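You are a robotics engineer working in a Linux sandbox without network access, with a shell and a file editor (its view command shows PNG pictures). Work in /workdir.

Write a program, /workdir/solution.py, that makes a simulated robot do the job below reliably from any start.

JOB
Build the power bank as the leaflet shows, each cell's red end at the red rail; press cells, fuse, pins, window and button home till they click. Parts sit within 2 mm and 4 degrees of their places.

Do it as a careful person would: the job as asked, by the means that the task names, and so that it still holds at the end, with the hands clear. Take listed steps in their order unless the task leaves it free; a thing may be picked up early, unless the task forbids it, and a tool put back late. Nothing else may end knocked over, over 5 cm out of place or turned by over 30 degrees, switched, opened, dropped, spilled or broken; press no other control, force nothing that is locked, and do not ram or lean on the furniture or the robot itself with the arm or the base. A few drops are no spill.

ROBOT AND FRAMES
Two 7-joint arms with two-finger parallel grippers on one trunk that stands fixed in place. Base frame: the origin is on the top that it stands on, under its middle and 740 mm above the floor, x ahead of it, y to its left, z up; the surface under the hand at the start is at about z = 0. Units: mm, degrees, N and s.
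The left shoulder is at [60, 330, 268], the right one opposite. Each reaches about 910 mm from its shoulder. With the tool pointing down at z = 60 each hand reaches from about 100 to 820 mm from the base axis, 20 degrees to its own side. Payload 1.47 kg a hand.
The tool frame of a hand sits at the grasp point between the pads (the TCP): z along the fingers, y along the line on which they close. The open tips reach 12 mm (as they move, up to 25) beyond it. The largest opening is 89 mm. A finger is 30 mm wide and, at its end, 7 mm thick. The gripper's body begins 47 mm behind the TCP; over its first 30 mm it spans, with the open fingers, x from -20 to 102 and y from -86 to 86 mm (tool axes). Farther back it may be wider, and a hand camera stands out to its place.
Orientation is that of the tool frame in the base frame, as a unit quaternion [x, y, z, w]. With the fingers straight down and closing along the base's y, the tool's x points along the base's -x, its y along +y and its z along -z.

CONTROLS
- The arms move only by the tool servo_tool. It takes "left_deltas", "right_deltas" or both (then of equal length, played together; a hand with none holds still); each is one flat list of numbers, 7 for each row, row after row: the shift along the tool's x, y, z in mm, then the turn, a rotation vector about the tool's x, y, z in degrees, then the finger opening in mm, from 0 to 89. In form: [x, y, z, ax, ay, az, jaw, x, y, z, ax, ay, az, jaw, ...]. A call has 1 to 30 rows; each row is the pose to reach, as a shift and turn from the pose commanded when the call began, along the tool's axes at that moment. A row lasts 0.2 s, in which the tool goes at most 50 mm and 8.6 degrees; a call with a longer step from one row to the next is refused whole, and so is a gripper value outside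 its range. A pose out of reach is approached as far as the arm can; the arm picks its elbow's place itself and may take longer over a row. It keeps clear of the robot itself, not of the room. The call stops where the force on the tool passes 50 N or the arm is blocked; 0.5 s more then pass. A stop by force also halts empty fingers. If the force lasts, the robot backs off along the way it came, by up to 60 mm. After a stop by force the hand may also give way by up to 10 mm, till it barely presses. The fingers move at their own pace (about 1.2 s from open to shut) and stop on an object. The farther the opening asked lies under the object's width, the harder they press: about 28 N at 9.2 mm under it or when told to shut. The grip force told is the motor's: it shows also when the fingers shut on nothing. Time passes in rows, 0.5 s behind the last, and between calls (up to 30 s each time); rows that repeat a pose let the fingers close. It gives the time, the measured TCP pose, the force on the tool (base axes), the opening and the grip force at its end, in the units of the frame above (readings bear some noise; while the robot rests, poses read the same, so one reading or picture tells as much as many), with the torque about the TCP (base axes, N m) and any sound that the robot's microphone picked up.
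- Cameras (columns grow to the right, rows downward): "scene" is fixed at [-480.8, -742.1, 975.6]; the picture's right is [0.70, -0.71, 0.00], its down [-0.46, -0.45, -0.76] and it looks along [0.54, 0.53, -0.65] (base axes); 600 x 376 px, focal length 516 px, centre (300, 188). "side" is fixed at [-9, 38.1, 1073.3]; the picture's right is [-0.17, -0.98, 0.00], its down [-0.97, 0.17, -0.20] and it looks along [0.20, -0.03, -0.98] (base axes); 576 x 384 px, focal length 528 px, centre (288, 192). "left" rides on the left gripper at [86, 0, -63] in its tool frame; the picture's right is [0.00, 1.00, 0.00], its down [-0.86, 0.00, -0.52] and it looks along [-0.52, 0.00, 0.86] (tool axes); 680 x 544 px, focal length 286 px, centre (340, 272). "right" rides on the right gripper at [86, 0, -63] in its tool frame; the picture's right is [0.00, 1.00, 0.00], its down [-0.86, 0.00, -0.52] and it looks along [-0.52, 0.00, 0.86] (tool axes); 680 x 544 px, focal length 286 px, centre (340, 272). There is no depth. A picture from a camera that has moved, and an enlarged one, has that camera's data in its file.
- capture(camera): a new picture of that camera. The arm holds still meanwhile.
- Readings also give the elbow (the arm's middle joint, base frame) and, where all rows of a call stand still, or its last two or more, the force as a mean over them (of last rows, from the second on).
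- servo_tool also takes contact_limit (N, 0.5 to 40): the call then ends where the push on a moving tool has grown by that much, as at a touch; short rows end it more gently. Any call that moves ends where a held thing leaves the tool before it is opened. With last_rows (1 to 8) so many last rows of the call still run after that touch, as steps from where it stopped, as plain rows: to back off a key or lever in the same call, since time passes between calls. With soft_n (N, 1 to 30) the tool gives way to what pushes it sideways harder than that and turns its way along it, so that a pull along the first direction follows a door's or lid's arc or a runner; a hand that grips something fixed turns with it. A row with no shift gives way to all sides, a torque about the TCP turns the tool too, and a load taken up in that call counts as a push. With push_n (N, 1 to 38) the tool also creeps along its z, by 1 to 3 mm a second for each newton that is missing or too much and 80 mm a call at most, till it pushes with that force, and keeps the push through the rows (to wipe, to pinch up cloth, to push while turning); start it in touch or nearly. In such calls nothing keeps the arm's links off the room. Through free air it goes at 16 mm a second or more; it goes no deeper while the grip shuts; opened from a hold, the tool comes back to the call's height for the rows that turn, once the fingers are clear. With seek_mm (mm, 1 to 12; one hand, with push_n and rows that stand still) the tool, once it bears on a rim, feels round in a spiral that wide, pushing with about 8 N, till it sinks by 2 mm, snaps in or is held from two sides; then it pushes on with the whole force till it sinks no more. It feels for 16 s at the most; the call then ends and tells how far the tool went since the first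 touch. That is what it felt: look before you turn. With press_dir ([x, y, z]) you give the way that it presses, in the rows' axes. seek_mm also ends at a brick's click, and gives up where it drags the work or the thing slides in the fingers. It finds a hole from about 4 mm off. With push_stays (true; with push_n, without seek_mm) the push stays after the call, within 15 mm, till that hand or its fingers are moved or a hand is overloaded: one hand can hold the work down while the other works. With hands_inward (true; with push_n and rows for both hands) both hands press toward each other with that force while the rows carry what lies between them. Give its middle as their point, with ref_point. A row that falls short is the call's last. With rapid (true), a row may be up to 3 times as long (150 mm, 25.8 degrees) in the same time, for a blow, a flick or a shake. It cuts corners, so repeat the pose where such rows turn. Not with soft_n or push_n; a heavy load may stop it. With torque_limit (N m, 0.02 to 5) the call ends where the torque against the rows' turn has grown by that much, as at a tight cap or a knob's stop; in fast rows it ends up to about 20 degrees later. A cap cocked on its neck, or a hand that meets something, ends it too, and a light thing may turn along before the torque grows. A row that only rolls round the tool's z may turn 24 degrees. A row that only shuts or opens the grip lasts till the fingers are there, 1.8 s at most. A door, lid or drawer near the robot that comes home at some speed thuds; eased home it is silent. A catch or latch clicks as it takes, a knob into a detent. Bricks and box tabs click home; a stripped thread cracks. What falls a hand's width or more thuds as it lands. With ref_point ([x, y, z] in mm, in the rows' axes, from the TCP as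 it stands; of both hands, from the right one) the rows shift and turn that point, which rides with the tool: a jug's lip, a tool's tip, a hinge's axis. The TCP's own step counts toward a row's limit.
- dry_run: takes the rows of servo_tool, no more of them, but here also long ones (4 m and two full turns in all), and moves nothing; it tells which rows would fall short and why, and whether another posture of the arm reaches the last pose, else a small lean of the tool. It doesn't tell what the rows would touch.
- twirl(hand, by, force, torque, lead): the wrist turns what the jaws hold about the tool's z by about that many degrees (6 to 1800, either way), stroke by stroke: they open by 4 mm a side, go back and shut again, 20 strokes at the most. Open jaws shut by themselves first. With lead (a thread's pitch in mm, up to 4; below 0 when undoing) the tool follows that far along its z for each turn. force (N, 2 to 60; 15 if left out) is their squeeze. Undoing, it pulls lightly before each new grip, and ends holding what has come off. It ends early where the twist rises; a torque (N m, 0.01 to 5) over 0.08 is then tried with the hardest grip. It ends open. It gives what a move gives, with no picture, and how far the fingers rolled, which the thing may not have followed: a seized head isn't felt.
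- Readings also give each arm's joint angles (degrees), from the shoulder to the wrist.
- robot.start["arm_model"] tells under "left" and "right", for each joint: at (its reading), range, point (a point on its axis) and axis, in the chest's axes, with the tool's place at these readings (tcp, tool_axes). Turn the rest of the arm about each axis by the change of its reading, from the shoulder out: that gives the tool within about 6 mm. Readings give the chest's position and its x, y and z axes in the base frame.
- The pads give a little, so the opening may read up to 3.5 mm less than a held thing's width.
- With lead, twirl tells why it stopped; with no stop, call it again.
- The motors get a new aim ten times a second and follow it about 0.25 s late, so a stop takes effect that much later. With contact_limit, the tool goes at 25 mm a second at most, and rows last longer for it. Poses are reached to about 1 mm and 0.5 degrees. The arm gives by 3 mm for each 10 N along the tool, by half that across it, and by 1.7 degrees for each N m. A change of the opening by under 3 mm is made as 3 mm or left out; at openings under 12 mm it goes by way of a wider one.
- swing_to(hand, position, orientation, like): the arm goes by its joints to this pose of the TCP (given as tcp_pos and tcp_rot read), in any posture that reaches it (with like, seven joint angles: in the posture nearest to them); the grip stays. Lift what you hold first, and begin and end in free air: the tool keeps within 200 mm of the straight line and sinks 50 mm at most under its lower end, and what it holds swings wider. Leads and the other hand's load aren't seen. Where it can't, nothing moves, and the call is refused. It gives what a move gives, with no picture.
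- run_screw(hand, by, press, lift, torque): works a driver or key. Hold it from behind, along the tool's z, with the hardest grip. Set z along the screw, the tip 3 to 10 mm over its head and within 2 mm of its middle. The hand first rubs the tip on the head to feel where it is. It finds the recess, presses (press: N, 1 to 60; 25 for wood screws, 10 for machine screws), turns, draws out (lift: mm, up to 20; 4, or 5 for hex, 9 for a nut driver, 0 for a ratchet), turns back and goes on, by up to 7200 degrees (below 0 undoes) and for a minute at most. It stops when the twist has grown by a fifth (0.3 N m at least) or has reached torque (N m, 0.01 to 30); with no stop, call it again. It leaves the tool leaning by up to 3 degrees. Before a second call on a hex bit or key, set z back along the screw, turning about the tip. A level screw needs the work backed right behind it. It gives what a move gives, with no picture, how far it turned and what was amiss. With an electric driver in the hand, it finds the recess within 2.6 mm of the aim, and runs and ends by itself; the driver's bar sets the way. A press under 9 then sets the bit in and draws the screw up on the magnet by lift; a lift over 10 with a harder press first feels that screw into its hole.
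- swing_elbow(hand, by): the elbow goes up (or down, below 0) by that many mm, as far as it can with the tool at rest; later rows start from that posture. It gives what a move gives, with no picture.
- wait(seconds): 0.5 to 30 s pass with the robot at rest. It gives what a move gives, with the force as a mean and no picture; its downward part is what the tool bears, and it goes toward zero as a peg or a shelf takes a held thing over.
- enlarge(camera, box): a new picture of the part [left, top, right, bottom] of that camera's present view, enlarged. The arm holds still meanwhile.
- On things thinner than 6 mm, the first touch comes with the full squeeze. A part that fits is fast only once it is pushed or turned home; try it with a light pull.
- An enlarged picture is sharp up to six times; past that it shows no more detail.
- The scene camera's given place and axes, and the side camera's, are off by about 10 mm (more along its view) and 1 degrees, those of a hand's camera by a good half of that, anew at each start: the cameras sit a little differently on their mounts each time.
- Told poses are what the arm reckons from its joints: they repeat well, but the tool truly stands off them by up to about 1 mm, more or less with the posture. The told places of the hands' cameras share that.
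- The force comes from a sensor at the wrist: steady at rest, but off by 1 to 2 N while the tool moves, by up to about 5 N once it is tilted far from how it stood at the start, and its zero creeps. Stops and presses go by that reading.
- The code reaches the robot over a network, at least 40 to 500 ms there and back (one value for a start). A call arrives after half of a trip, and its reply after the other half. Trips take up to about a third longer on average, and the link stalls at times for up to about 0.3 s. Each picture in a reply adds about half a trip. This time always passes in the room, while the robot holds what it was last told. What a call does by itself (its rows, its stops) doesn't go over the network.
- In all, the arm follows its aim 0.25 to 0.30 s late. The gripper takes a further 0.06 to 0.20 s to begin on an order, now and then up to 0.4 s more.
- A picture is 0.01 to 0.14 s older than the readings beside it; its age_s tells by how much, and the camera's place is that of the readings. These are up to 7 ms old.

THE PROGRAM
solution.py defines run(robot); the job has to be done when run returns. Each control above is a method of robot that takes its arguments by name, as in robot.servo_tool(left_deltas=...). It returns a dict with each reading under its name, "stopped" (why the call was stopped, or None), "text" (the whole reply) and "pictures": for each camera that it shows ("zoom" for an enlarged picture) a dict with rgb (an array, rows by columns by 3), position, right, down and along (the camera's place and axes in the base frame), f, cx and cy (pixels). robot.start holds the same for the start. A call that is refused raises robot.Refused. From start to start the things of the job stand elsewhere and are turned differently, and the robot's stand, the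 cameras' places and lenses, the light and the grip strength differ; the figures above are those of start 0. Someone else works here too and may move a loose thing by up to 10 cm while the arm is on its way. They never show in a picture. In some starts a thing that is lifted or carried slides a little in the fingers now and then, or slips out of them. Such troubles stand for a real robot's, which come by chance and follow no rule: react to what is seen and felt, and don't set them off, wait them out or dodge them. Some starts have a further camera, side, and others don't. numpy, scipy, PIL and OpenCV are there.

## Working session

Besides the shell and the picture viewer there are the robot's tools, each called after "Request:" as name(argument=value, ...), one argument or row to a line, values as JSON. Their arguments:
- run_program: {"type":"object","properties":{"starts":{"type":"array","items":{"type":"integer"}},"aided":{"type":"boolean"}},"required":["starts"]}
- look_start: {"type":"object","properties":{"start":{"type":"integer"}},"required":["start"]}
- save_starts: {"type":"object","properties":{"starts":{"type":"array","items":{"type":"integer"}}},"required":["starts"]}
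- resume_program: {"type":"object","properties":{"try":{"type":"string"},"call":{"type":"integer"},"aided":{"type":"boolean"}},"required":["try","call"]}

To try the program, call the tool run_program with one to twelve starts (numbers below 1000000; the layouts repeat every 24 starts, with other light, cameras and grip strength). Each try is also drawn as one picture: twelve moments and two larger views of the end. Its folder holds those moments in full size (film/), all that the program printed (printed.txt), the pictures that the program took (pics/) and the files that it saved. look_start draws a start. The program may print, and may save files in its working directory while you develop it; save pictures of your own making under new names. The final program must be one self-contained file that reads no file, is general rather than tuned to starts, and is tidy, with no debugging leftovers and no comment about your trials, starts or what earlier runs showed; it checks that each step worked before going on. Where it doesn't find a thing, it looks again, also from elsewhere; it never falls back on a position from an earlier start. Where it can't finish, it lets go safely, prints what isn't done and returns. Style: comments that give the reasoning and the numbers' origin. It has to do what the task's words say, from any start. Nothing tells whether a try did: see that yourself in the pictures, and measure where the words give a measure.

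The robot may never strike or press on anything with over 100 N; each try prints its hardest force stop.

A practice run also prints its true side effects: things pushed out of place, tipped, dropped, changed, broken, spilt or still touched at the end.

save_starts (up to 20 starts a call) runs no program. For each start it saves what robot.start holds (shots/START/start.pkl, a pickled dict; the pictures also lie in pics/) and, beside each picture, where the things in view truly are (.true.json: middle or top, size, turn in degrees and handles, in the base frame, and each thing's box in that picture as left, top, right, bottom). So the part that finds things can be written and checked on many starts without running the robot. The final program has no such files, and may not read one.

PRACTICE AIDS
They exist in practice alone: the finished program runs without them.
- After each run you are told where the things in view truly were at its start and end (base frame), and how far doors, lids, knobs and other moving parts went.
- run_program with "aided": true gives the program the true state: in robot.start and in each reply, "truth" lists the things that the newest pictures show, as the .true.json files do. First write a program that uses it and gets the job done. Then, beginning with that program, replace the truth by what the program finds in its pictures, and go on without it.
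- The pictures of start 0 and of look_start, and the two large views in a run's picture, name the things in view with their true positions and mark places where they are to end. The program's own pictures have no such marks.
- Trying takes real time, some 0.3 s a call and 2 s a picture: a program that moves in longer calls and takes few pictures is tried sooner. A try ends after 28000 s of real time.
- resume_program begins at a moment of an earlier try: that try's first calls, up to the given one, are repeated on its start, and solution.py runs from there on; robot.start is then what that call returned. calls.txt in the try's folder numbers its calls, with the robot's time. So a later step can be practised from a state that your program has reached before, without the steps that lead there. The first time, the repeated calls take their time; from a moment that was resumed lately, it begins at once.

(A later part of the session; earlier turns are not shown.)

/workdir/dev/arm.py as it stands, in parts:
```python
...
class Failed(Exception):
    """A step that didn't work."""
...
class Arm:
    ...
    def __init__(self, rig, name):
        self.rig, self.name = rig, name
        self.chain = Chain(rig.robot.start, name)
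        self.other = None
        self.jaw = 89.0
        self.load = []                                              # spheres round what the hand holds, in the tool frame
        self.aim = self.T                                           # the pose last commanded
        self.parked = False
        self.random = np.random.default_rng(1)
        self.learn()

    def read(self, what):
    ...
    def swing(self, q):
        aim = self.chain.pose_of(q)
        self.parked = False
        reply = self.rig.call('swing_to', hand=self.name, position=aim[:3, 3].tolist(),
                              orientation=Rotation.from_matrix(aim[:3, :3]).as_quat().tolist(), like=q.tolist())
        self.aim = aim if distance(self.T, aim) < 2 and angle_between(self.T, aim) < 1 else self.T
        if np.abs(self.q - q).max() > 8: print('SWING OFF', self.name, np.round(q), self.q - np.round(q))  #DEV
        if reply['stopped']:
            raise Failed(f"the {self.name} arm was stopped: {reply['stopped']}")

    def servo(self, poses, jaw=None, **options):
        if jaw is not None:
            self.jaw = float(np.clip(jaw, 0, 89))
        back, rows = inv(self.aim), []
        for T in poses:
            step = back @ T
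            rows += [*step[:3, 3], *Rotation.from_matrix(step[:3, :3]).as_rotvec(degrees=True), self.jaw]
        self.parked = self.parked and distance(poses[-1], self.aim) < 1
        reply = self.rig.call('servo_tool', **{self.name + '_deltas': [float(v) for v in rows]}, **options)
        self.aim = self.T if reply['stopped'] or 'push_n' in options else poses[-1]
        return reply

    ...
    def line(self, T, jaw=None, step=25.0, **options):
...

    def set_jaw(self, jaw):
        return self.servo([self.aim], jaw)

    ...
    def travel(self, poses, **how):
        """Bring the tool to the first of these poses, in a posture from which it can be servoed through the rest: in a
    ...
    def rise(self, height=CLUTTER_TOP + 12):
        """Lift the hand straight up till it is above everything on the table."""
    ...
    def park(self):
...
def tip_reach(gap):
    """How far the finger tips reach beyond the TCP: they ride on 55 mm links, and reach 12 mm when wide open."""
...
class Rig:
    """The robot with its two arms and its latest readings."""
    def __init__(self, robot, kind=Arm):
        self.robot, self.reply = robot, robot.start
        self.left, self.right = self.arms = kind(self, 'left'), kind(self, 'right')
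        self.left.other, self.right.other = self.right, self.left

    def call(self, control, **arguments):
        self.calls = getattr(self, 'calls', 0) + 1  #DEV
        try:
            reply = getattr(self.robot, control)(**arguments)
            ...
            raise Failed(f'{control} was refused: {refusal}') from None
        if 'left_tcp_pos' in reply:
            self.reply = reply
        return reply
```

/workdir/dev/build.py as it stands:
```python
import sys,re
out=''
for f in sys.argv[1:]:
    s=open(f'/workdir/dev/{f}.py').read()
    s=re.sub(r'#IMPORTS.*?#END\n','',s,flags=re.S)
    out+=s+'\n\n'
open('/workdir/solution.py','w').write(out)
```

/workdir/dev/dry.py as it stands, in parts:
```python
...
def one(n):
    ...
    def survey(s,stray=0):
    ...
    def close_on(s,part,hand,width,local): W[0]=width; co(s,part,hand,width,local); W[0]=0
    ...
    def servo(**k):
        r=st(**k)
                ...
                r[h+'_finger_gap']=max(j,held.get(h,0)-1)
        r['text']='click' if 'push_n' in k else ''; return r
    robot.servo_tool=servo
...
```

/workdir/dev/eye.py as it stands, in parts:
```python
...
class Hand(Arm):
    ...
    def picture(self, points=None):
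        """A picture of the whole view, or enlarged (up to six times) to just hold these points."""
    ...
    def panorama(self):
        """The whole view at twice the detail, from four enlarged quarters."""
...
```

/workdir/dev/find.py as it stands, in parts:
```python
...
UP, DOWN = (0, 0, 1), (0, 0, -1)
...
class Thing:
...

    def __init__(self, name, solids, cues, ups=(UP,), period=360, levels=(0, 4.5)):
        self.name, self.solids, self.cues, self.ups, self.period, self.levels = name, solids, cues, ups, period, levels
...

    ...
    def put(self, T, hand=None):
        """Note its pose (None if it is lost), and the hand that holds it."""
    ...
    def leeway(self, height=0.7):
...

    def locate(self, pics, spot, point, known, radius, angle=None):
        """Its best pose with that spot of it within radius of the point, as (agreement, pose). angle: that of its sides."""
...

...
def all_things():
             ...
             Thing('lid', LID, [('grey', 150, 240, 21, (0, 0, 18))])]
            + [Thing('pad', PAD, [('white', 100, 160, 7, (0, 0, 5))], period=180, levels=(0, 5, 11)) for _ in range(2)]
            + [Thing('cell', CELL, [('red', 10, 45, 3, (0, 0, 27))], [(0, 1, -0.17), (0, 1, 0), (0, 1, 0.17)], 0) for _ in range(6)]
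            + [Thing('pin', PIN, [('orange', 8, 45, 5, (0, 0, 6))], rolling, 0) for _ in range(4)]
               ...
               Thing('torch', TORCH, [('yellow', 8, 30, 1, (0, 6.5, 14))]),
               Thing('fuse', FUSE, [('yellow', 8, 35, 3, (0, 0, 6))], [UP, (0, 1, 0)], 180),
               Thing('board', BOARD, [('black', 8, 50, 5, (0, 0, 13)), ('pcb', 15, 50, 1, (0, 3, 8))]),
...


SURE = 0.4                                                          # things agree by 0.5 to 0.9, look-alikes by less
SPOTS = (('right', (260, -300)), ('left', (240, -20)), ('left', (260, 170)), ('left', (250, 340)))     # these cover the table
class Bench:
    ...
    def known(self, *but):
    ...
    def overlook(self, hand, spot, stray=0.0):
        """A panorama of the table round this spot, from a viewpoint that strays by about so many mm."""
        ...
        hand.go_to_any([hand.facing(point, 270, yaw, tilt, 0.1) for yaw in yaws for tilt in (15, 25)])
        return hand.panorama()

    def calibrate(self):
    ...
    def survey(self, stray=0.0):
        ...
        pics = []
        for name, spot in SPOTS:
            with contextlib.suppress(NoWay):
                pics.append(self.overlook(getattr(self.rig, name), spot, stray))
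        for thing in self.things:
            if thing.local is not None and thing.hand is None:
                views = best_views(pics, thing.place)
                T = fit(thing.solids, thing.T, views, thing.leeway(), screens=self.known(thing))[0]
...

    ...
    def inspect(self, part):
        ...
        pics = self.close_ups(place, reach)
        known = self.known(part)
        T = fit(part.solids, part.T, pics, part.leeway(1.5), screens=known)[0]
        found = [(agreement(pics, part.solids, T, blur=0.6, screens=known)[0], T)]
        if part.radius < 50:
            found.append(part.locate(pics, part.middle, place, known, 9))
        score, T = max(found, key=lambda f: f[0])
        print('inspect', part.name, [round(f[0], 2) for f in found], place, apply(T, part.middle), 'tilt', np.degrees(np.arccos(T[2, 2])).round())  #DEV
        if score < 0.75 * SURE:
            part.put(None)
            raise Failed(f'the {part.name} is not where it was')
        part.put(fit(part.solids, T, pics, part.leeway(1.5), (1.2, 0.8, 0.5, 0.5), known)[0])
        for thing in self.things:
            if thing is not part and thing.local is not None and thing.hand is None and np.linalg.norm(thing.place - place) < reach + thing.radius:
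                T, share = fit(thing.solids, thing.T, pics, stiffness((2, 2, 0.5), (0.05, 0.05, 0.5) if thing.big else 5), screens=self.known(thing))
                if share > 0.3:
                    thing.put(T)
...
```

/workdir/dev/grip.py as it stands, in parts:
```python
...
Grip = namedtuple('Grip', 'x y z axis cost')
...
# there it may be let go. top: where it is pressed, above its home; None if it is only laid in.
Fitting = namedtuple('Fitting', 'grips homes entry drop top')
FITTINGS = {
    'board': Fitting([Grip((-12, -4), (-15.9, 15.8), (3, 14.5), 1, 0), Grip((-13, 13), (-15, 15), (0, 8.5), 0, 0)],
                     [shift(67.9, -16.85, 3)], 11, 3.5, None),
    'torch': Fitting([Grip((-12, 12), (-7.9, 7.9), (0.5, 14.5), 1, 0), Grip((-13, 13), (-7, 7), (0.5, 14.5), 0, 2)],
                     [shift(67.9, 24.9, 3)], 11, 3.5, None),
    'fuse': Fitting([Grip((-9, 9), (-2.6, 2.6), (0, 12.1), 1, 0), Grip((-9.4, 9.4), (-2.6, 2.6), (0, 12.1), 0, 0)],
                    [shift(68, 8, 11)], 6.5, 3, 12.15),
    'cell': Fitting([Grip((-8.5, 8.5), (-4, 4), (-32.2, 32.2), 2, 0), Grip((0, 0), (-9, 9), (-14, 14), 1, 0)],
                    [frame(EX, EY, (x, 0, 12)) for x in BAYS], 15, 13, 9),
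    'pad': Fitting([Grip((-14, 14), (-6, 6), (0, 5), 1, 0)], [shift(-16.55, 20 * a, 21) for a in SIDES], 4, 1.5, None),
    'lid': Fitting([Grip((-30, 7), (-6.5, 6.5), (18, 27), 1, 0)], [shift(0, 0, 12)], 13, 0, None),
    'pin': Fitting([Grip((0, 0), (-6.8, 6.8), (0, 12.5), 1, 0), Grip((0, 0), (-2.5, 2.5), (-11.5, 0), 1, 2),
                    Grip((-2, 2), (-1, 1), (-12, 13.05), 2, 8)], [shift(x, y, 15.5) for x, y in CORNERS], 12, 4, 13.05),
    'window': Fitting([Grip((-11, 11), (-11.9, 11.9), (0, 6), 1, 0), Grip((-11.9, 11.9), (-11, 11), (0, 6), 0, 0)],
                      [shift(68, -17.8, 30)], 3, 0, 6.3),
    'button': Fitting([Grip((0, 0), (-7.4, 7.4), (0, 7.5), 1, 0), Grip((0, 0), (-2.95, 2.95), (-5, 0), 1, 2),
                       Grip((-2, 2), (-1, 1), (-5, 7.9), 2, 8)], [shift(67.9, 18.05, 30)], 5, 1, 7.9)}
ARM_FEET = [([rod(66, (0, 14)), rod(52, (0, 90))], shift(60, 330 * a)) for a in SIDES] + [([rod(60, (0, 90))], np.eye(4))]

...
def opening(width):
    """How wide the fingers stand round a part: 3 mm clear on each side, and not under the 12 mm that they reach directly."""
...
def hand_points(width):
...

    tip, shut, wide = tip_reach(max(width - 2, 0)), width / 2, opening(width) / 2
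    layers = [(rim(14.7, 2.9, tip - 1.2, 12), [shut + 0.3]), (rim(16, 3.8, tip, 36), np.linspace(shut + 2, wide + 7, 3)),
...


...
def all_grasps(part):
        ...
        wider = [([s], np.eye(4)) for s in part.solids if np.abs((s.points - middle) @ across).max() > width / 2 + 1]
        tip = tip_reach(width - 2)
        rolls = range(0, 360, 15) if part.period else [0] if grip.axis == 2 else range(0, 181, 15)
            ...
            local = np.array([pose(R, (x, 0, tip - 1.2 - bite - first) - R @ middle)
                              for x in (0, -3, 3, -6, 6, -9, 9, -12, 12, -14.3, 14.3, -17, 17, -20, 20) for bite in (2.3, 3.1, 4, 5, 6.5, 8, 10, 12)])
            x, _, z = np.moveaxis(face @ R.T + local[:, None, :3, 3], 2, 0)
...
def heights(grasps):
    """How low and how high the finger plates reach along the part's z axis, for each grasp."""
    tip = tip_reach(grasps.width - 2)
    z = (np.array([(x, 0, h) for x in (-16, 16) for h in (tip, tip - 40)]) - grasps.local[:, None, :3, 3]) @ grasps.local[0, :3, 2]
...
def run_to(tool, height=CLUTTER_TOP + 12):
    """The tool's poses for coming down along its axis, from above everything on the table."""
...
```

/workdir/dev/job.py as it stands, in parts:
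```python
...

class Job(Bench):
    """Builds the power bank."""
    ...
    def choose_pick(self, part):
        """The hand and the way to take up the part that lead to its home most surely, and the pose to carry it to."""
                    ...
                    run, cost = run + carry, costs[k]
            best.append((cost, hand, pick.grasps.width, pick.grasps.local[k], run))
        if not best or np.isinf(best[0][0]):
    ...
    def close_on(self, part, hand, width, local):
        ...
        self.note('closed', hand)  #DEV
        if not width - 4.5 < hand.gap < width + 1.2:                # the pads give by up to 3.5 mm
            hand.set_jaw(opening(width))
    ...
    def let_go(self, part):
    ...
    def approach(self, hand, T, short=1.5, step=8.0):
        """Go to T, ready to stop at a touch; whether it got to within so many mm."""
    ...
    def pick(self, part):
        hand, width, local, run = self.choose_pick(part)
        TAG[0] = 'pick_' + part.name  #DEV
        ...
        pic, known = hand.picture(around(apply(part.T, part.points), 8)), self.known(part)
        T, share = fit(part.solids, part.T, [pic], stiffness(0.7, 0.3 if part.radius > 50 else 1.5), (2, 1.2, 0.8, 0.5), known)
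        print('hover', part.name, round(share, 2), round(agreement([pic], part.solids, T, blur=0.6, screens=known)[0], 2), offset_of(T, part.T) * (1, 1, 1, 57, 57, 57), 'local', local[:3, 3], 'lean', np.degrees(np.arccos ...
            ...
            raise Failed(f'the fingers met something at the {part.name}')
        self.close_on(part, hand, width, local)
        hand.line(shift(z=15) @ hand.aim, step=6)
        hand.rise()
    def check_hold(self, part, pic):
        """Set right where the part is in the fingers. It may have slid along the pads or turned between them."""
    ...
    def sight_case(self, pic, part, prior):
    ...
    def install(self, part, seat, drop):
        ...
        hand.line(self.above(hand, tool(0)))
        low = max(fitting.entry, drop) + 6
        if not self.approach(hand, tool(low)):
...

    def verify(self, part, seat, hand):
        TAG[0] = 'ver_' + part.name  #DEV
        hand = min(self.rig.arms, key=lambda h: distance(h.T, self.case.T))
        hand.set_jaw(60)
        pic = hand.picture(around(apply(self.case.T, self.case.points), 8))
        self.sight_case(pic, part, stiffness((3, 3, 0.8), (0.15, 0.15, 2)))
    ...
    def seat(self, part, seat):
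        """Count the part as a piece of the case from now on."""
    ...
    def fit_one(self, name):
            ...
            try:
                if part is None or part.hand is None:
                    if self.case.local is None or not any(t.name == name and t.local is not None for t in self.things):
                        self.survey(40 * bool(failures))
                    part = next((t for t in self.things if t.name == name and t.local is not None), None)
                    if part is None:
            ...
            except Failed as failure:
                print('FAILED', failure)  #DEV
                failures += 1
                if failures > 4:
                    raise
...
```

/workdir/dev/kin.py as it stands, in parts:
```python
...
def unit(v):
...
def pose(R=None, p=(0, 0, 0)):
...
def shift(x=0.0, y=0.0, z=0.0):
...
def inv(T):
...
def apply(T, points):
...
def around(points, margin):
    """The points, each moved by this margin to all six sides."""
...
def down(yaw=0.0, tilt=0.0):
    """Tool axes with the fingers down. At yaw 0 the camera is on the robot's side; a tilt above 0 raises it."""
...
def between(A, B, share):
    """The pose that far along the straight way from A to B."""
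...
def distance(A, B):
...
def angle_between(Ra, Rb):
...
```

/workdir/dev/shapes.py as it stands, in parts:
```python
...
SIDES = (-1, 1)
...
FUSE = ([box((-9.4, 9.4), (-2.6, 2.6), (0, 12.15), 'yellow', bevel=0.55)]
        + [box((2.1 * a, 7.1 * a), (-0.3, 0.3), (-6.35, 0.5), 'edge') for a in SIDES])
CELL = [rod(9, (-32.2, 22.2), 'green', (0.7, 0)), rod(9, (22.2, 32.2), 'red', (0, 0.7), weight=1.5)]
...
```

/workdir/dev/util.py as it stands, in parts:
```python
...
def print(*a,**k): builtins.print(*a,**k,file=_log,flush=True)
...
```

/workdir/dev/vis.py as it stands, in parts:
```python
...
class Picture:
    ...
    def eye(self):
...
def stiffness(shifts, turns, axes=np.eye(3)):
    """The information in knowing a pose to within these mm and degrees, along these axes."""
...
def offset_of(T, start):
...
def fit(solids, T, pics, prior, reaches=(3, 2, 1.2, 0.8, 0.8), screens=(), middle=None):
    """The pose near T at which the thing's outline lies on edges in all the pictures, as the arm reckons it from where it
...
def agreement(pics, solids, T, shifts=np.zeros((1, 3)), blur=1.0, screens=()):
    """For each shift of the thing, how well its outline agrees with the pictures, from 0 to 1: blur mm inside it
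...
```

View /tmp/a.png

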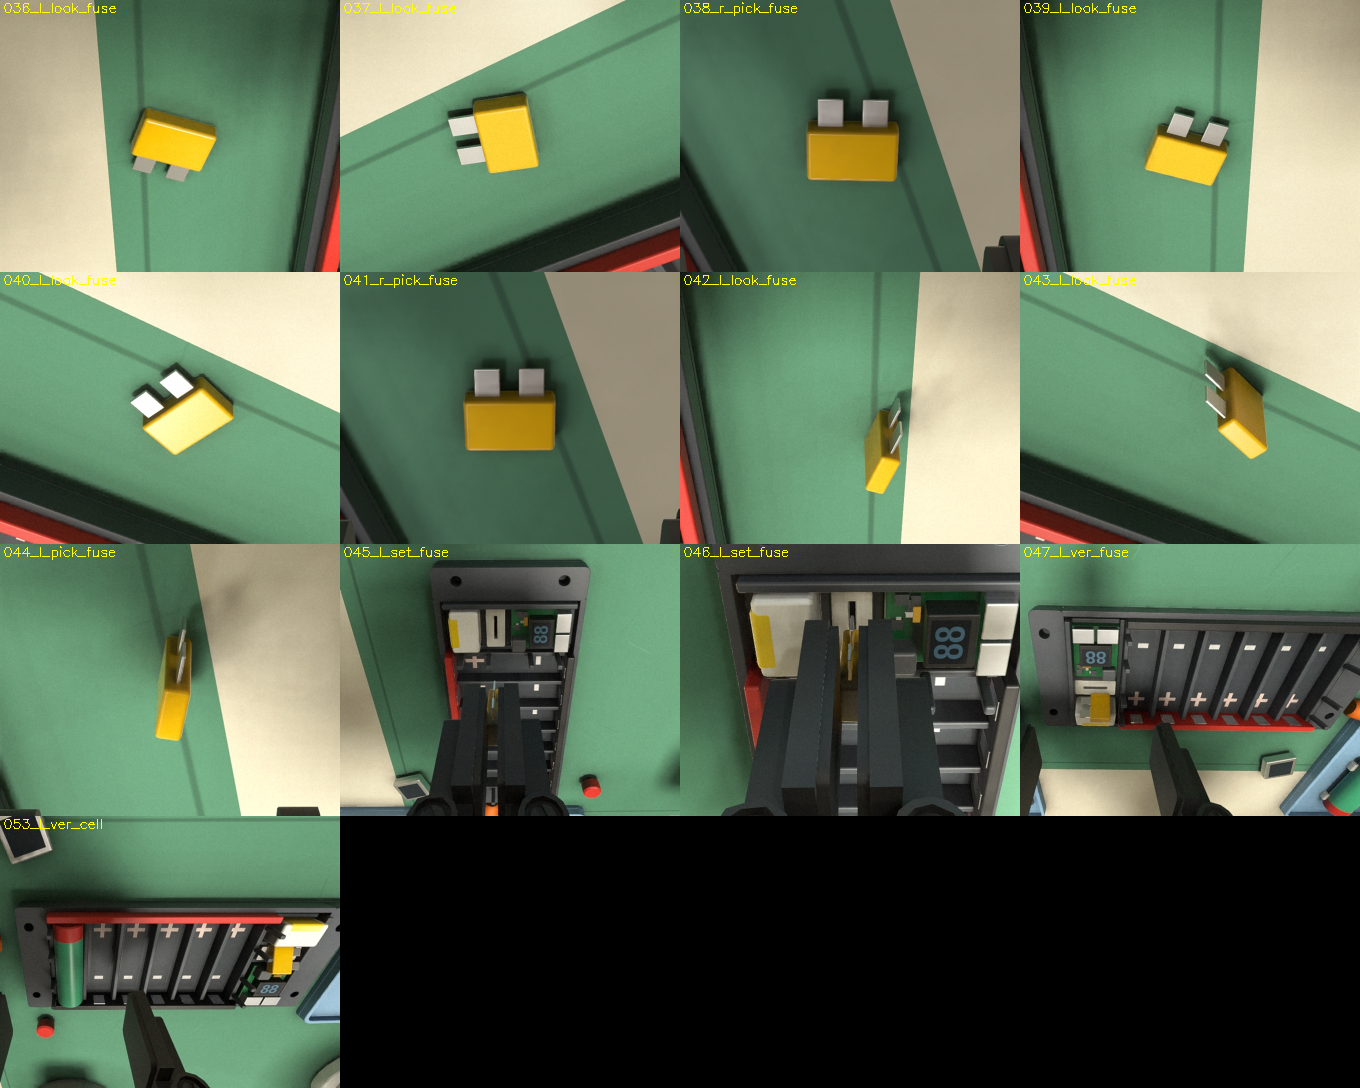

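```bash
cd /workdir/dev; cat > x3.py <<'E'
def run(robot):
    rig=Rig(robot,Hand); rng=np.random.default_rng(5); D=[]
    call=rig.call
    def logged(control,**k):
        r=call(control,**k); D.append((control,k,{a:b for a,b in r.items() if a!='pictures'})); return r
    rig.call=logged
    def err(h,tag): e=offset_of(h.T,h.aim)*(1,1,1,57.3,57.3,57.3); print('  ',tag,e,rig.reply['stopped'] or '')
    for h in rig.arms: h.park()
    for k in range(14):
        h=rig.arms[k%2]; h.other.park()
        p=(245,143,100) if k==0 else (245,143,60) if k==2 else rng.uniform((200,-100,90),(340,100,90))
        T=pose(down(rng.uniform(-180,180)),p); hi=shift(z=50)@T
        try: h.travel([hi,T])
        except Failed as e: print(e); continue
        print(h.name,T[:3,3],h.q,D[-1][0]); err(h,'travel')
        h.line(hi@shift(z=3),jaw=20+k); err(h,'3 down')
        h.line(T@shift(z=-10),step=8,contact_limit=5); err(h,'approach')
        h.line(T,step=2.5,contact_limit=5); err(h,'10 down')
        rig.call('wait',seconds=1); err(h,'wait')
        h.line(T@shift(z=-3),step=3); err(h,'3 up')
        h.line(T,step=1,contact_limit=5); err(h,'3 down')
        h.line(T@shift(x=0.6),step=1); err(h,'0.6 x')
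        h.line(T@shift(x=0.6,y=1.2),step=1); err(h,'1.2 y')
        h.line(hi); err(h,'up')
    pickle.dump(D,open('moves.pkl','wb'))
E
python3 build.py kin vis arm shapes eye util x3
```

```text
(no output)
```

Request:
run_program(
  starts=[2,9],
)

```text
start 2: the program ran to its end; ended at 320 s after 168 calls; force stops 0; side effects: none; picture: runs/023_start2/film.png
truly, at the start (base frame, mm): power bank case middle [213.0, -70.0, 13.0], turned -90.0 degrees; socket board middle [193.0, 397.0, 8.0], turned -101.0 degrees; torch module middle [238.0, 350.0, 8.0], turned 31.0 degrees; cell pad middle [236.0, -306.0, 14.0], turned -89.0 degrees; cell pad middle [191.0, -307.0, 14.0], turned -89.0 degrees; power bank lid middle [318.0, -304.0, 18.0], turned -89.0 degrees; flat fuse middle [292.0, -56.0, 3.0], turned -19.0 degrees; round cell middle [335.0, 386.0, 9.0], turned 168.0 degrees; round cell middle [313.0, 239.0, 14.0], turned 90.0 degrees; round cell middle [313.0, 203.0, 14.0], turned -90.0 degrees; round cell middle [313.0, 167.0, 14.0], turned -90.0 degrees; round cell middle [313.0, 131.0, 14.0], turned 90.0 degrees; round cell middle [313.0, 95.0, 14.0], turned -90.0 degrees; corner pin middle [216.0, 305.0, 11.0], turned -89.0 degrees; corner pin middle [187.0, 275.0, 18.0], turned -125.0 degrees; corner pin middle [180.0, 295.0, 11.0], turned 131.0 degrees
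truly, at the end (base frame, mm): power bank case middle [213.0, -70.0, 13.0], turned -90.0 degrees; socket board middle [193.0, 397.0, 8.0], turned -101.0 degrees; torch module middle [238.0, 350.0, 8.0], turned 31.0 degrees; cell pad middle [236.0, -306.0, 14.0], turned -89.0 degrees; cell pad middle [191.0, -307.0, 14.0], turned -89.0 degrees; power bank lid middle [318.0, -304.0, 18.0], turned -89.0 degrees; flat fuse middle [292.0, -56.0, 3.0], turned -19.0 degrees; round cell middle [335.0, 386.0, 9.0], turned 168.0 degrees; round cell middle [313.0, 239.0, 14.0], turned 90.0 degrees; round cell middle [313.0, 203.0, 14.0], turned -90.0 degrees; round cell middle [313.0, 167.0, 14.0], turned -90.0 degrees; round cell middle [313.0, 131.0, 14.0], turned 90.0 degrees; round cell middle [313.0, 95.0, 14.0], turned -90.0 degrees; corner pin middle [216.0, 305.0, 11.0], turned -89.0 degrees; corner pin middle [187.0, 275.0, 18.0], turned -125.0 degrees; corner pin middle [180.0, 295.0, 11.0], turned 131.0 degrees

start 9: the program ran to its end; ended at 281 s after 167 calls; force stops 0; side effects: none; picture: runs/023_start9/film.png
truly, at the start (base frame, mm): power bank case middle [213.0, -70.0, 13.0], turned -90.0 degrees; socket board middle [233.0, 195.0, 12.0], turned -174.0 degrees; torch module middle [221.0, 352.0, 8.0], turned 180.0 degrees; cell pad middle [228.0, -312.0, 14.0], turned -90.0 degrees; cell pad middle [183.0, -312.0, 14.0], turned -90.0 degrees; power bank lid middle [310.0, -312.0, 18.0], turned -90.0 degrees; flat fuse middle [248.0, 145.0, 15.0], turned -88.0 degrees; round cell middle [320.0, 272.0, 14.0], turned -88.0 degrees; round cell middle [304.0, 365.0, 9.0], turned -78.0 degrees; round cell middle [322.0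, 200.0, 14.0], turned -88.0 degrees; round cell middle [323.0, 164.0, 14.0], turned -88.0 degrees; round cell middle [324.0, 128.0, 14.0], turned 92.0 degrees; round cell middle [325.0, 92.0, 14.0], turned -88.0 degrees; corner pin middle [172.0, 235.0, 11.0], turned -25.0 degrees; corner pin middle [340.0, 243.0, 11.0], turned -161.0 degrees; corner pin middle [133.0, 225.0, 7.0], turned -4.0 degrees
truly, at the end (base frame, mm): power bank case middle [213.0, -70.0, 13.0], turned -90.0 degrees; socket board middle [233.0, 195.0, 12.0], turned -174.0 degrees; torch module middle [221.0, 352.0, 8.0], turned 180.0 degrees; cell pad middle [228.0, -312.0, 14.0], turned -90.0 degrees; cell pad middle [183.0, -312.0, 14.0], turned -90.0 degrees; power bank lid middle [310.0, -312.0, 18.0], turned -90.0 degrees; flat fuse middle [248.0, 145.0, 15.0], turned -88.0 degrees; round cell middle [320.0, 272.0, 14.0], turned -88.0 degrees; round cell middle [304.0, 365.0, 9.0], turned -78.0 degrees; round cell middle [322.0, 200.0, 14.0], turned -88.0 degrees; round cell middle [323.0, 164.0, 14.0], turned -88.0 degrees; round cell middle [324.0, 128.0, 14.0], turned 92.0 degrees; round cell middle [325.0, 92.0, 14.0], turned -88.0 degrees; corner pin middle [172.0, 235.0, 11.0], turned -25.0 degrees; corner pin middle [340.0, 243.0, 11.0], turned -161.0 degrees; corner pin middle [133.0, 225.0, 7.0], turned -4.0 degrees
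```

```bash
cd /workdir/runs; head -90 023_start2/log.txt | tr -s ' '; head -36 023_start9/log.txt | tr -s ' '
```

```text
left [245. 143. 100.] [ 11.3 -44.3 34.4 161.8 27.2 60. -47.4] swing_to
 travel [-0.59 -0.25 -0.01 -0.06 0.06 -0.16] 
 3 down [-0.1 -0.3 -0.4 -0.19 0.13 -0.17] 
 approach [-0.4 0. 0. -0.03 0.16 -0.17] 
 10 down [ 0. -0.2 -0.7 -0.03 0.16 -0.17] 
 wait [ 0.1 -0.3 -0.5 -0.19 0.13 -0.17] 
 3 up [ 0.2 -0.4 -0.2 -0.09 0.07 -0.17] 
 3 down [-0.3 -0.2 0.2 -0.03 0.16 -0.17] 
 0.6 x [-0.3 0.26 0.4 -0.19 0.13 -0.17] 
 1.2 y [-0.27 -0.23 0.3 -0.19 0.13 -0.17] 
 up [-0.2 0.6 0. -0.25 0.04 -0.17] 
right [313.11 3.07 90. ] [-32. -21.3 82.3 134.3 26.9 52. 13. ] servo_tool
 travel [-0.51 0.23 0. -0.23 -0.04 0.04] 
 3 down [ 0.39 -0.07 -0.1 -0.23 -0.04 -0.08] 
 approach [-0.01 -0.27 0.4 -0.23 -0.04 -0.08] 
 10 down [ 0.39 -0.17 0. -0.23 -0.04 -0.08] 
 wait [ 0.29 -0.07 0. -0.23 -0.04 -0.08] 
 3 up [-0.11 -0.37 -0.1 -0.23 -0.04 0.04] 
 3 down [ 0.29 -0.27 0. -0.23 -0.04 -0.08] 
 0.6 x [ 0.52 -0.16 0. -0.23 -0.04 -0.08] 
 1.2 y [ 0.12 0.07 -0.1 -0.23 -0.04 -0.08] 
 up [ 0.09 0.03 -0.4 -0.21 -0.15 0.04] 
left [245. 143. 60.] [ 2.9 -42.8 46.9 164.7 37.8 54.2 154.5] swing_to
 travel [ 0.2 -0.1 -0. -0.11 0.04 -0.1 ] 
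 3 down [ 0. -0.3 -0.1 -0.17 0.19 -0.1 ] 
 approach [-0.1 0. 0. -0.17 0.19 -0.1 ] 
 10 down [ 0.4 -0.2 0. -0.17 0.19 -0.1 ] 
 wait [ 0.4 -0.2 0.1 -0.17 0.19 -0.1 ] 
 3 up [ 0.1 -0.1 0.2 -0.17 0.19 -0.1 ] 
 3 down [-0.6 -0.2 -0.4 -0.17 0.19 -0.1 ] 
 0.6 x [ 0.05 0.3 -0.1 -0.21 0.08 -0.1 ] 
 1.2 y [ 0.14 -0.29 -0.3 -0.17 0.19 -0.1 ] 
 up [-0.2 -0.2 0. -0.15 -0.07 -0.1 ] 
right [257.19 -90.94 90. ] [ 30.3 -26. 20.6 155.9 11.8 49.1 41.5] servo_tool
 travel [-0.29 0.54 -0.4 0.11 -0. -0.05] 
 3 down [-0.29 -0.26 0.6 0. 0. -0.05] 
 approach [-0.19 -0.46 -0.5 0. 0.11 -0.05] 
 10 down [ 0.11 0.24 -0.1 -0. -0. 0.07] 
 wait [ 0.11 0.34 0.1 0. 0. -0.05] 
 3 up [ 0.11 -0.16 0.4 0. 0. -0.05] 
 3 down [ 0.11 0.24 0.5 0. 0. -0.05] 
 0.6 x [-0.39 0.25 0.6 0. 0. -0.05] 
 1.2 y [-0.38 0.15 0.4 0. 0. -0.05] 
 up [-0.09 -0.16 0.1 0.11 -0. -0.05] 
left [291.33 -53.1 90. ] [ 25.6 3. 33.4 129.5 -2.1 48. 51.2] servo_tool
 travel [ 0.07 -0.1 -0.2 -0.1 0.12 0.23] 
 3 down [ 0.17 -0. 0.3 0.02 0.23 0.12] 
 approach [-0.23 0.6 0.4 -0.1 0.24 0.23] 
 10 down [-0.03 0.5 -0.4 0.02 0.23 0.12] 
 wait [ 0.07 0.4 -0.2 -0.1 0.12 0.12] 
 3 up [ 0.07 0.4 -0.1 -0.1 0.12 0.12] 
 3 down [-0.13 0.3 0.3 0.02 0.23 0.12] 
 0.6 x [ 0.18 0.19 0.3 -0.1 0.12 0.23] 
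 1.2 y [ 0.77 0.28 0.5 -0.1 0.12 0.12] 
 up [ 0.17 0.3 -0.1 -0.1 0.12 0.23] 
right [325.67 68.85 90. ] [ 21.4 10. 36.3 122.2 -8.1 50.1 -115.1] swing_to
 travel [-0.4 0.41 0.32 -0.35 -0.22 0.11] 
 3 down [-0.57 -0.55 0.1 -0. -0.11 0.11] 
 approach [-0.27 -0.25 -0.3 -0.01 -0.23 0.11] 
 10 down [-0.27 0.15 0. -0. -0.11 0.11] 
 wait [-0.17 0.25 0.3 -0.01 -0.23 0.11] 
 3 up [-0.07 0.35 -0.7 -0.01 -0.23 0.11] 
 3 down [-0.07 0.35 0.1 -0.01 -0.23 0.11] 
 0.6 x [ 0.42 0.23 0.1 -0.01 -0.23 0.11] 
 1.2 y [-0.63 0.23 0. -0.01 -0.23 0.11] 
 up [-0.17 -0.45 -0.1 -0.01 -0.23 -0.01] 
left [294.74 -87.84 90. ] [-47.2 -33.6 100. 120.3 39.2 59.9 130.5] servo_tool
 travel [ 0.36 0.34 -0.3 -0.01 0.16 0.3 ] 
 3 down [ 0.06 0.24 0.5 -0.01 0.16 0.3 ] 
 approach [ 0.26 0.44 0.3 -0.01 0.16 0.3 ] 
 10 down [ 0.06 0.24 0.4 -0.01 0.16 0.3 ] 
 wait [-0.04 0.24 0.4 -0.01 0.16 0.3 ] 
 3 up [-0.04 0.24 0.9 -0.09 0.08 0.14] 
 3 down [-0.14 0.14 -0.2 -0.01 0.16 0.14] 
 0.6 x [ 0.04 -0.46 -0.1 -0.01 0.16 0.3 ] 
 1.2 y [-0.24 0.48 0.1 -0.01 0.16 0.3 ] 
 up [-0.04 0.24 0.5 -0.09 0.08 0.14] 
right [323.15 -87.16 90. ] [-29.3 -39.2 68.5 144.5 42.8 60.3 55.6] servo_tool
 travel [-0.05 0.06 -0.1 0.2 0.16 0.25] 
 3 down [ 0.25 -0.04 -0.2 0.2 0.16 0.25] 
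 approach [-0.35 -0.24 -0.1 0.2 0.16 0.25] 
 10 down [-0.25 -0.24 -0.4 0.2 0.16 0.25] 
 wait [-0.25 -0.24 -0.3 0.2 0.16 0.25] 
 3 up [-0.35 -0.14 0.1 0.2 0.16 0.25] 
 3 down [-0.25 -0.04 0. 0.2 0.16 0.25] 
 0.6 x [-0.66 0.39 0. 0.2 0.16 0.25] 
 1.2 y [0.31 0.32 0. 0.2 0.16 0.25] 
 up [-0.15 0.06 -0.1 0.15 0.06 0.25] 
left [231.82 79.09 90. ] [ 13.2 -34.2 42.9 155.8 28.1 54.2 39.8] swing_to
 travel [-0.62 0.01 -0. 0.11 0.01 -0.24] 
left [245. 143. 100.] [ 13.5 -43.5 32.2 162. 25.2 59.2 -45.9] swing_to
 travel [-0.1 0.54 -0.01 0.06 -0.17 -0.26] 
 3 down [ 0. 0.4 -0.1 0.16 0.03 0.15] 
 approach [-0.3 -0.2 0. 0.07 0.09 0.15] 
 10 down [ 0. -0.1 -0.1 0.16 0.03 0.15] 
 wait [ 0. -0.1 0. -0. 0. 0.15] 
 3 up [0.2 0. 0. 0.16 0.03 0.15] 
 3 down [ 0.4 -0.1 -0.1 0.16 0.03 0.15] 
 0.6 x [ 0.2 0.36 0. -0. 0. 0.15] 
 1.2 y [ 0.13 -0.33 0.1 -0. 0. 0.15] 
 up [ 0.3 0.1 0. -0. 0. 0.15] 
right [313.11 3.07 90. ] [-32.1 -21. 82.3 134.3 26.9 52. 12.9] servo_tool
 travel [-0.01 0.13 0. -0.02 0.11 -0.08] 
 3 down [-0.01 0.03 -0.1 0.09 0.13 -0.08] 
 approach [ 0.09 -0.07 -0.3 -0.02 0.11 -0.08] 
 10 down [-0.01 0.03 -0.1 -0.02 0.11 -0.08] 
 wait [-0.11 0.03 0. 0.11 0.02 -0.08] 
 3 up [-0.41 0.13 0.1 0.11 0.02 -0.08] 
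 3 down [ 0.09 -0.07 -0.6 0. 0. -0.08] 
 0.6 x [ 0.42 -0.26 -0.5 0.09 0.13 -0.08] 
 1.2 y [-0.08 -0.03 -0.4 0.11 0.02 -0.08] 
 up [-0.01 0.13 -0.1 0.11 0.02 -0.08] 
left [245. 143. 60.] [ 3.1 -43.1 46.9 164.9 38. 54.2 154.6] swing_to
 travel [-0.3 0.1 -0.2 -0.25 -0.02 0.04] 
 3 down [-0.4 0.4 -0.4 -0.25 -0.02 0.04] 
 approach [ 0.2 -0.2 -0.4 -0.15 -0.07 -0.1 ] 
 10 down [ 0.2 0. 0.1 -0.15 -0.07 -0.1 ] 
 wait [ 0.1 0. 0.1 -0.15 -0.07 -0.1 ] 
 3 up [ 0. -0.1 0. -0.15 -0.07 -0.1 ] 
 3 down [-0.5 -0.2 -0.2 -0.15 -0.07 -0.1 ] 
 0.6 x [-0.05 -0.6 -0.2 -0.15 -0.07 -0.1 ] 
 1.2 y [ 0.24 -0.49 -0.2 -0.15 -0.07 -0.1 ] 
 up [-0.5 0.4 0.4 -0.19 -0.17 -0.1 ] 
right [257.19 -90.94 90. ] [ 30.4 -25.8 20.2 155.8 11.6 49.4 41.5] servo_tool
 travel [ 0.51 -0.66 -0.2 -0.11 0.23 -0.05] 
 3 down [ 0.31 0.34 -0.1 -0.11 0.23 -0.05] 
```

```bash
cd /workdir/dev; python3 - <<'E'
def sub(f,a,b,n=1):
    s=open(f).read(); assert a in s,(f,a); open(f,'w').write(s.replace(a,b,n))
def cut(f,a,b,new):
    s=open(f).read(); i=s.index(a); j=s.index(b,i); open(f,'w').write(s[:i]+new+s[j:])
sub('arm.py',"def servo(self, poses, jaw=None, **options):\n",'''def servo(self, poses, jaw=None, bearing=False, **options):
        """Go through these poses. Rows count from the pose last commanded, which is never told: it is reckoned from the
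        readings, which scatter round it by 0.3 mm, unless the hand is bearing on something."""
''')
sub('arm.py',"""        self.aim = self.T if reply['stopped'] or 'push_n' in options else poses[-1]
""","""        astray = reply['stopped'] or not bearing and (distance(poses[-1], self.T) > 1.2 or angle_between(poses[-1], self.T) > 0.7)
        self.aim = between(poses[-1], self.T, 1 if astray else 0 if bearing else 0.3)
""")
sub('arm.py',"self.aim = aim if distance(self.T, aim) < 2 and angle_between(self.T, aim) < 1 else self.T","self.aim = self.T")
sub('arm.py',"""    def set_jaw(self, jaw):
        return self.servo([self.aim], jaw)""","""    def set_jaw(self, jaw):
        return self.servo([self.aim], jaw, bearing=True)""")
sub('arm.py',"        self.robot, self.reply = robot, robot.start\n","        self.robot, self.reply, self.clicks = robot, robot.start, 0\n")
sub('arm.py',"""        if 'left_tcp_pos' in reply:
""","""        self.clicks += sum(line.startswith('heard') and ('snap' in line or 'click' in line) for line in reply['text'].splitlines())
        if 'heard' in reply['text'] or reply['stopped'] and 'as was asked' not in reply['stopped']: print('   !!', self.calls, control, [l for l in reply['text'].splitlines() if l.startswith('heard')], reply['stopped'])  #DEV
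        if 'left_tcp_pos' in reply:
""")
# shapes: what the fingers measured
sub('grip.py',"Grip((-12, -4), (-15.9, 15.8), (3, 14.5), 1, 0)","Grip((-12, 12), (-16, 16), (3, 14.5), 1, 0)")
sub('grip.py',"Grip((-12, 12), (-7.9, 7.9), (0.5, 14.5), 1, 0)","Grip((-12, 12), (-8, 8), (0.5, 14.5), 1, 0)")
sub('grip.py',"(-32.2, 32.2), 2, 0)","(-32.5, 32.5), 2, 0)")
sub('grip.py',"for x in (0, -3, 3, -6, 6, -9, 9, -12, 12, -14.3, 14.3, -17, 17, -20, 20) for bite","for x in ASIDE for bite")
sub('grip.py',"ARM_FEET =","ASIDE = [0] + [a * x for x in (3, 6, 7.5, 9, 10.5, 12, 13.2, 14.3, 15.5, 17, 20) for a in SIDES]     # from the pads' middle\nARM_FEET =")
sub('grip.py',"tip_reach(max(width - 2, 0))","tip_reach(width)"); sub('grip.py',"tip_reach(width - 2)","tip_reach(width)"); sub('grip.py',"tip_reach(grasps.width - 2)","tip_reach(grasps.width)")
sub('find.py',"levels=(0, 4.5)):","levels=(0, 4)):")
sub('find.py',"period=180, levels=(0, 5, 11))","period=180, levels=(0, 4, 11))")
sub('find.py',"[(0, 1, -0.17), (0, 1, 0), (0, 1, 0.17)], 0)","[(0, 1, -0.17), (0, 1, 0), (0, 1, 0.17)], 0, (0, 5))")
sub('find.py',"[UP, (0, 1, 0)], 180)","[UP, (0, 1, 0), DOWN, (1, 0, 0)], 180)")
sub('shapes.py',"(-6.35, 0.5), 'edge')","(-6.35, 0.5), 'edge', weight=1.5)")
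sub('find.py',"    def locate(self,",'''    def levelled(self, T, level):
        """The pose nearest to T in which it rests squarely on a level face at that height."""
        up, k = T[2, :3], np.abs(T[2, :3]).argmax()
        side = np.eye(3)[k] * np.sign(up[k]) if self.period or k == 2 else unit(up * (1, 1, 0))
        flat = pose(T[:3, :3] @ Rotation.align_vectors([up], [side])[0].as_matrix(), apply(T, self.middle)) @ shift(*-self.middle)
        return shift(z=level - apply(flat, self.points)[:, 2].min()) @ flat

    def judge(self, T, pics, prior, known, reaches=(3, 2, 1.2, 0.8, 0.5)):
        """The pose near T that close pictures show, as (merit, pose). The merit counts sharp edges and right colours alike."""
        T, share = fit(self.solids, T, pics, prior, reaches, known)
        return (share + agreement(pics, self.solids, T, blur=0.6, screens=known)[0]) / 2, T

    def locate(self,''')
cut('find.py',"        known = self.known(part)\n        T = fit","        for thing in self.things:\n            if thing is not part",'''        known = self.known(part)
        starts = [part.T] if part.radius > 50 else [part.T, part.locate(pics, part.middle, place, known, 9)[1]]
        found = [part.judge(T, pics, part.leeway(2), known) for T in starts if T is not None]
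        # Most things lie flat, which two pictures alone tell only to some degrees; so that reading gets a head start.
        free = max(found, key=lambda f: f[0])[1]
        for level in part.levels:
            merit, T = part.judge(part.levelled(free, level), pics, stiffness((5, 5, 0.15), (0.05, 0.05, 5)), known)
            found.append((merit + 0.04, T))
        merit, T = max(found, key=lambda f: f[0])
        print('inspect', part.name, [round(f[0], 2) for f in found], place, apply(T, part.middle), 'tilt', np.degrees(np.arccos(T[2, 2])).round())  #DEV
        if merit < SURE:
            part.put(None)
            raise Failed(f'the {part.name} is not where it was')
        part.put(T)
''')
sub('find.py',"""        for name, spot in SPOTS:
            with contextlib.suppress(NoWay):
                pics.append(self.overlook(getattr(self.rig, name), spot, stray))
""","""        for name, spot in SPOTS:
            for hand in sorted(self.rig.arms, key=lambda hand: (bool(hand.load), hand.name != name)):
                with contextlib.suppress(NoWay):
                    pics.append(self.overlook(hand, spot, stray))
                    break
""")
sub('find.py',"        return hand.panorama()\n","        pic = hand.panorama()\n        pic.screens += [(thing.solids, thing.T) for thing in self.things if thing.hand]\n        return pic\n")

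# job
sub('job.py',"best.append((cost, hand, pick.grasps.width, pick.grasps.local[k], run))","best.append((cost, hand, pick.grasps.width, pick.grasps.local[k], run, end is not None))")
sub('job.py',"hand, width, local, run = self.choose_pick(part)","hand, width, local, run, direct = self.choose_pick(part)")
cut('job.py',"        T, share = fit(part.solids, part.T, [pic], stiffness(0.7,","        self.close_on(part, hand, width, local)\n        hand.line(shift(z=15)",'''        merit, T = part.judge(part.T, [pic], stiffness((0.8, 0.8, 0.4), np.array((0.5, 0.5, 1.5)) / (1 + part.radius / 50)), known, (2.5, 1.5, 0.8, 0.5))
        print('hover', part.name, round(merit, 2), offset_of(T, part.T) * (1, 1, 1, 57, 57, 57), 'local', local[:3, 3], 'lean', np.degrees(np.arccos(min(1, -run[1][2, 2]))).round())  #DEV
        if merit < SURE:
            raise Failed(f'the {part.name} is not under the hand')
        part.put(T)
        # A grasp that isn't the last may be as deep as the fingers get, which counts for much on a thin part.
        tool, deeper = T @ inv(local), 0 if direct else 1.2
        hand.line(tool @ inv(run[1]) @ run[0] @ shift(z=3), jaw=opening(width))
        if not (self.approach(hand, tool @ shift(z=-9)) and self.approach(hand, tool @ shift(z=deeper), 1.5 + deeper, step=3)):
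            hand.line(run[0])
            raise Failed(f'the fingers met something at the {part.name}')
''')
sub('job.py',"if not width - 4.5 < hand.gap < width + 1.2:                # the pads give by up to 3.5 mm","if not holds(hand, width):")
sub('job.py',"class Job(Bench):",'''def holds(hand, width):
    """Whether the fingers stand as they do on a grip of that width; the pads may give a little."""
    return width - 2.5 < hand.gap < width + 1.2


class Job(Bench):''')
cut('job.py',"        low = max(fitting.entry, drop) + 6","    def verify(",'''        if not self.approach(hand, tool(fitting.entry + 7)):
            raise Failed(f'the {part.name} met something over the case')
        if part.name != 'lid':
            pic = hand.picture(around(apply(part.T, part.points), 22))
            self.check_hold(part, pic)
            self.sight_case(pic, part, stiffness(0.3, 0.05))
        clicks = self.rig.clicks
        for nudge in NUDGES:
            aside = shift(*hand.T[:3, :2] @ nudge * (1, 1, 0))
            hand.line(aside @ tool(fitting.entry + 2.5))
            self.approach(hand, aside @ tool(drop if drop else -1), step=2.5)
            over = (inv(self.case.T) @ part.T)[:3, 3] - seat[:3, 3]
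            print('set', part.name, 'nudge', nudge, 'drop', round(drop, 1), 'over', over)  #DEV
            if over[2] < max(drop + 1.2, fitting.sunk):
                break
            hand.line(shift(z=fitting.entry + 2.5 - over[2]) @ hand.aim)
        else:
            raise Failed(f'the {part.name} does not go in')
        self.let_go(part)
        part.put(self.case.T @ seat)
        if fitting.top and self.rig.clicks == clicks:
            self.press(part, seat, hand)
        self.verify(part, seat, hand)

    def press(self, part, seat, hand):
        """Press the part home with the shut finger tips, which stand side by side along the case."""
        x, y, z = seat[:3, 3]
        outward = 1.5 * np.sign(x) * (part.name == 'pin')           # from the lid's side
        top = (x + outward, y, z + FITTINGS[part.name].top + tip_reach(0))
        runs = [run_to(self.case.T @ pose(down(yaw), top)) for yaw in (90, -90)]
        efforts = np.array([self.efforts(h, runs) for h in (hand, hand.other)]) + [[0], [20]]
        hand, (high, tool) = (hand, hand.other)[efforts.argmin() // 2], runs[efforts.argmin() % 2]
        hand.other.park()
        hand.set_jaw(0)
        hand.travel([high, tool])
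        clicks, idle = self.rig.clicks, hand.read('force')
        self.approach(hand, shift(z=-1) @ tool, step=4)
        # The arm gives sideways under a load; each step takes back how far it has slid and how hard it drags.
        for _ in range(18):
            force = hand.read('force') - idle
            print('   press', hand.T[:3, 3] - tool[:3, 3], force)  #DEV
            if self.rig.clicks > clicks or force[2] > 36:
                break
            dx, dy, _ = 0.7 * (tool - hand.T)[:3, 3] + 0.1 * force
            hand.servo([shift(dx, dy, -1.5) @ hand.aim], bearing=True)
        hand.line(shift(z=12) @ tool, step=6)
        hand.rise()

''')
sub('job.py',"        hand.set_jaw(60)\n","        hand.set_jaw(89)\n")
sub('job.py',"RESTS =","""NUDGES = [(0, 0), (0.7, 0), (-0.7, 0), (0, 0.6), (0, -0.6), (0, 0), (1.4, 0), (-1.4, 0), (0.7, 0.7), (-0.7, -0.7), (0.7, -0.7), (-0.7, 0.7)]
RESTS =""")
sub('grip.py',"'grips homes entry drop top')","'grips homes entry sunk drop top')")
s=open('grip.py').read()
for a,b in (("11, 3.5, None","11, 4.5, 3.5, None"),("6.5, 3, 12.15","6.5, 4.8, 3, 12.15"),("15, 13, 9","15, 11, 13, 9"),("4, 1.5, None","4, 2.5, 1.5, None"),("13, 0, None","13, 1.5, 0, None"),("12, 4, 13.05","12, 7, 4, 13.05"),("3, 0, 6.3","3, 2, 0, 6.3"),("5, 1, 7.9","5, 3.5, 1, 7.9")):
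    assert a in s; s=s.replace(a,b)
open('grip.py','w').write(s)
cut('job.py',"                if part is None or part.hand is None:","                    part = next(",'''                if part is not None and part.hand and not holds(part.hand, self.width):
                    part.hand.load = []
                    part.put(None)
                if self.case.local is None or not any(t.name == name and t.local is not None for t in self.things):
                    self.survey(40 * bool(failures))
                if part is None or part.hand is None:
''')
sub('job.py',"print('FAILED', failure)  #DEV","print('FAILED', failure)  #DEV\n                for hand in self.rig.arms:\n                    hand.rise()")
sub('dry.py',"r['text']='click' if 'push_n' in k else ''","r['text']='heard: snap' if r['left_finger_gap']==0 or r['right_finger_gap']==0 else ''")
E
export OMP_NUM_THREADS=1 OPENBLAS_NUM_THREADS=1; python3 mk.py; timeout 500 python3 dry.py 9 2 2>&1 | tail
```

```text
2 boa:l77l15p tor:l27 fus:r60h cel:l31 cel:l24 cel:l17 cel:l16 cel:l18 cel:l21 pad:l37 pad:l19 lid:r8 pin:l49h pin:r16 pin:r93l43ph pin:r53h win:l14 but:l14 end:  swings 89 t 56 
```

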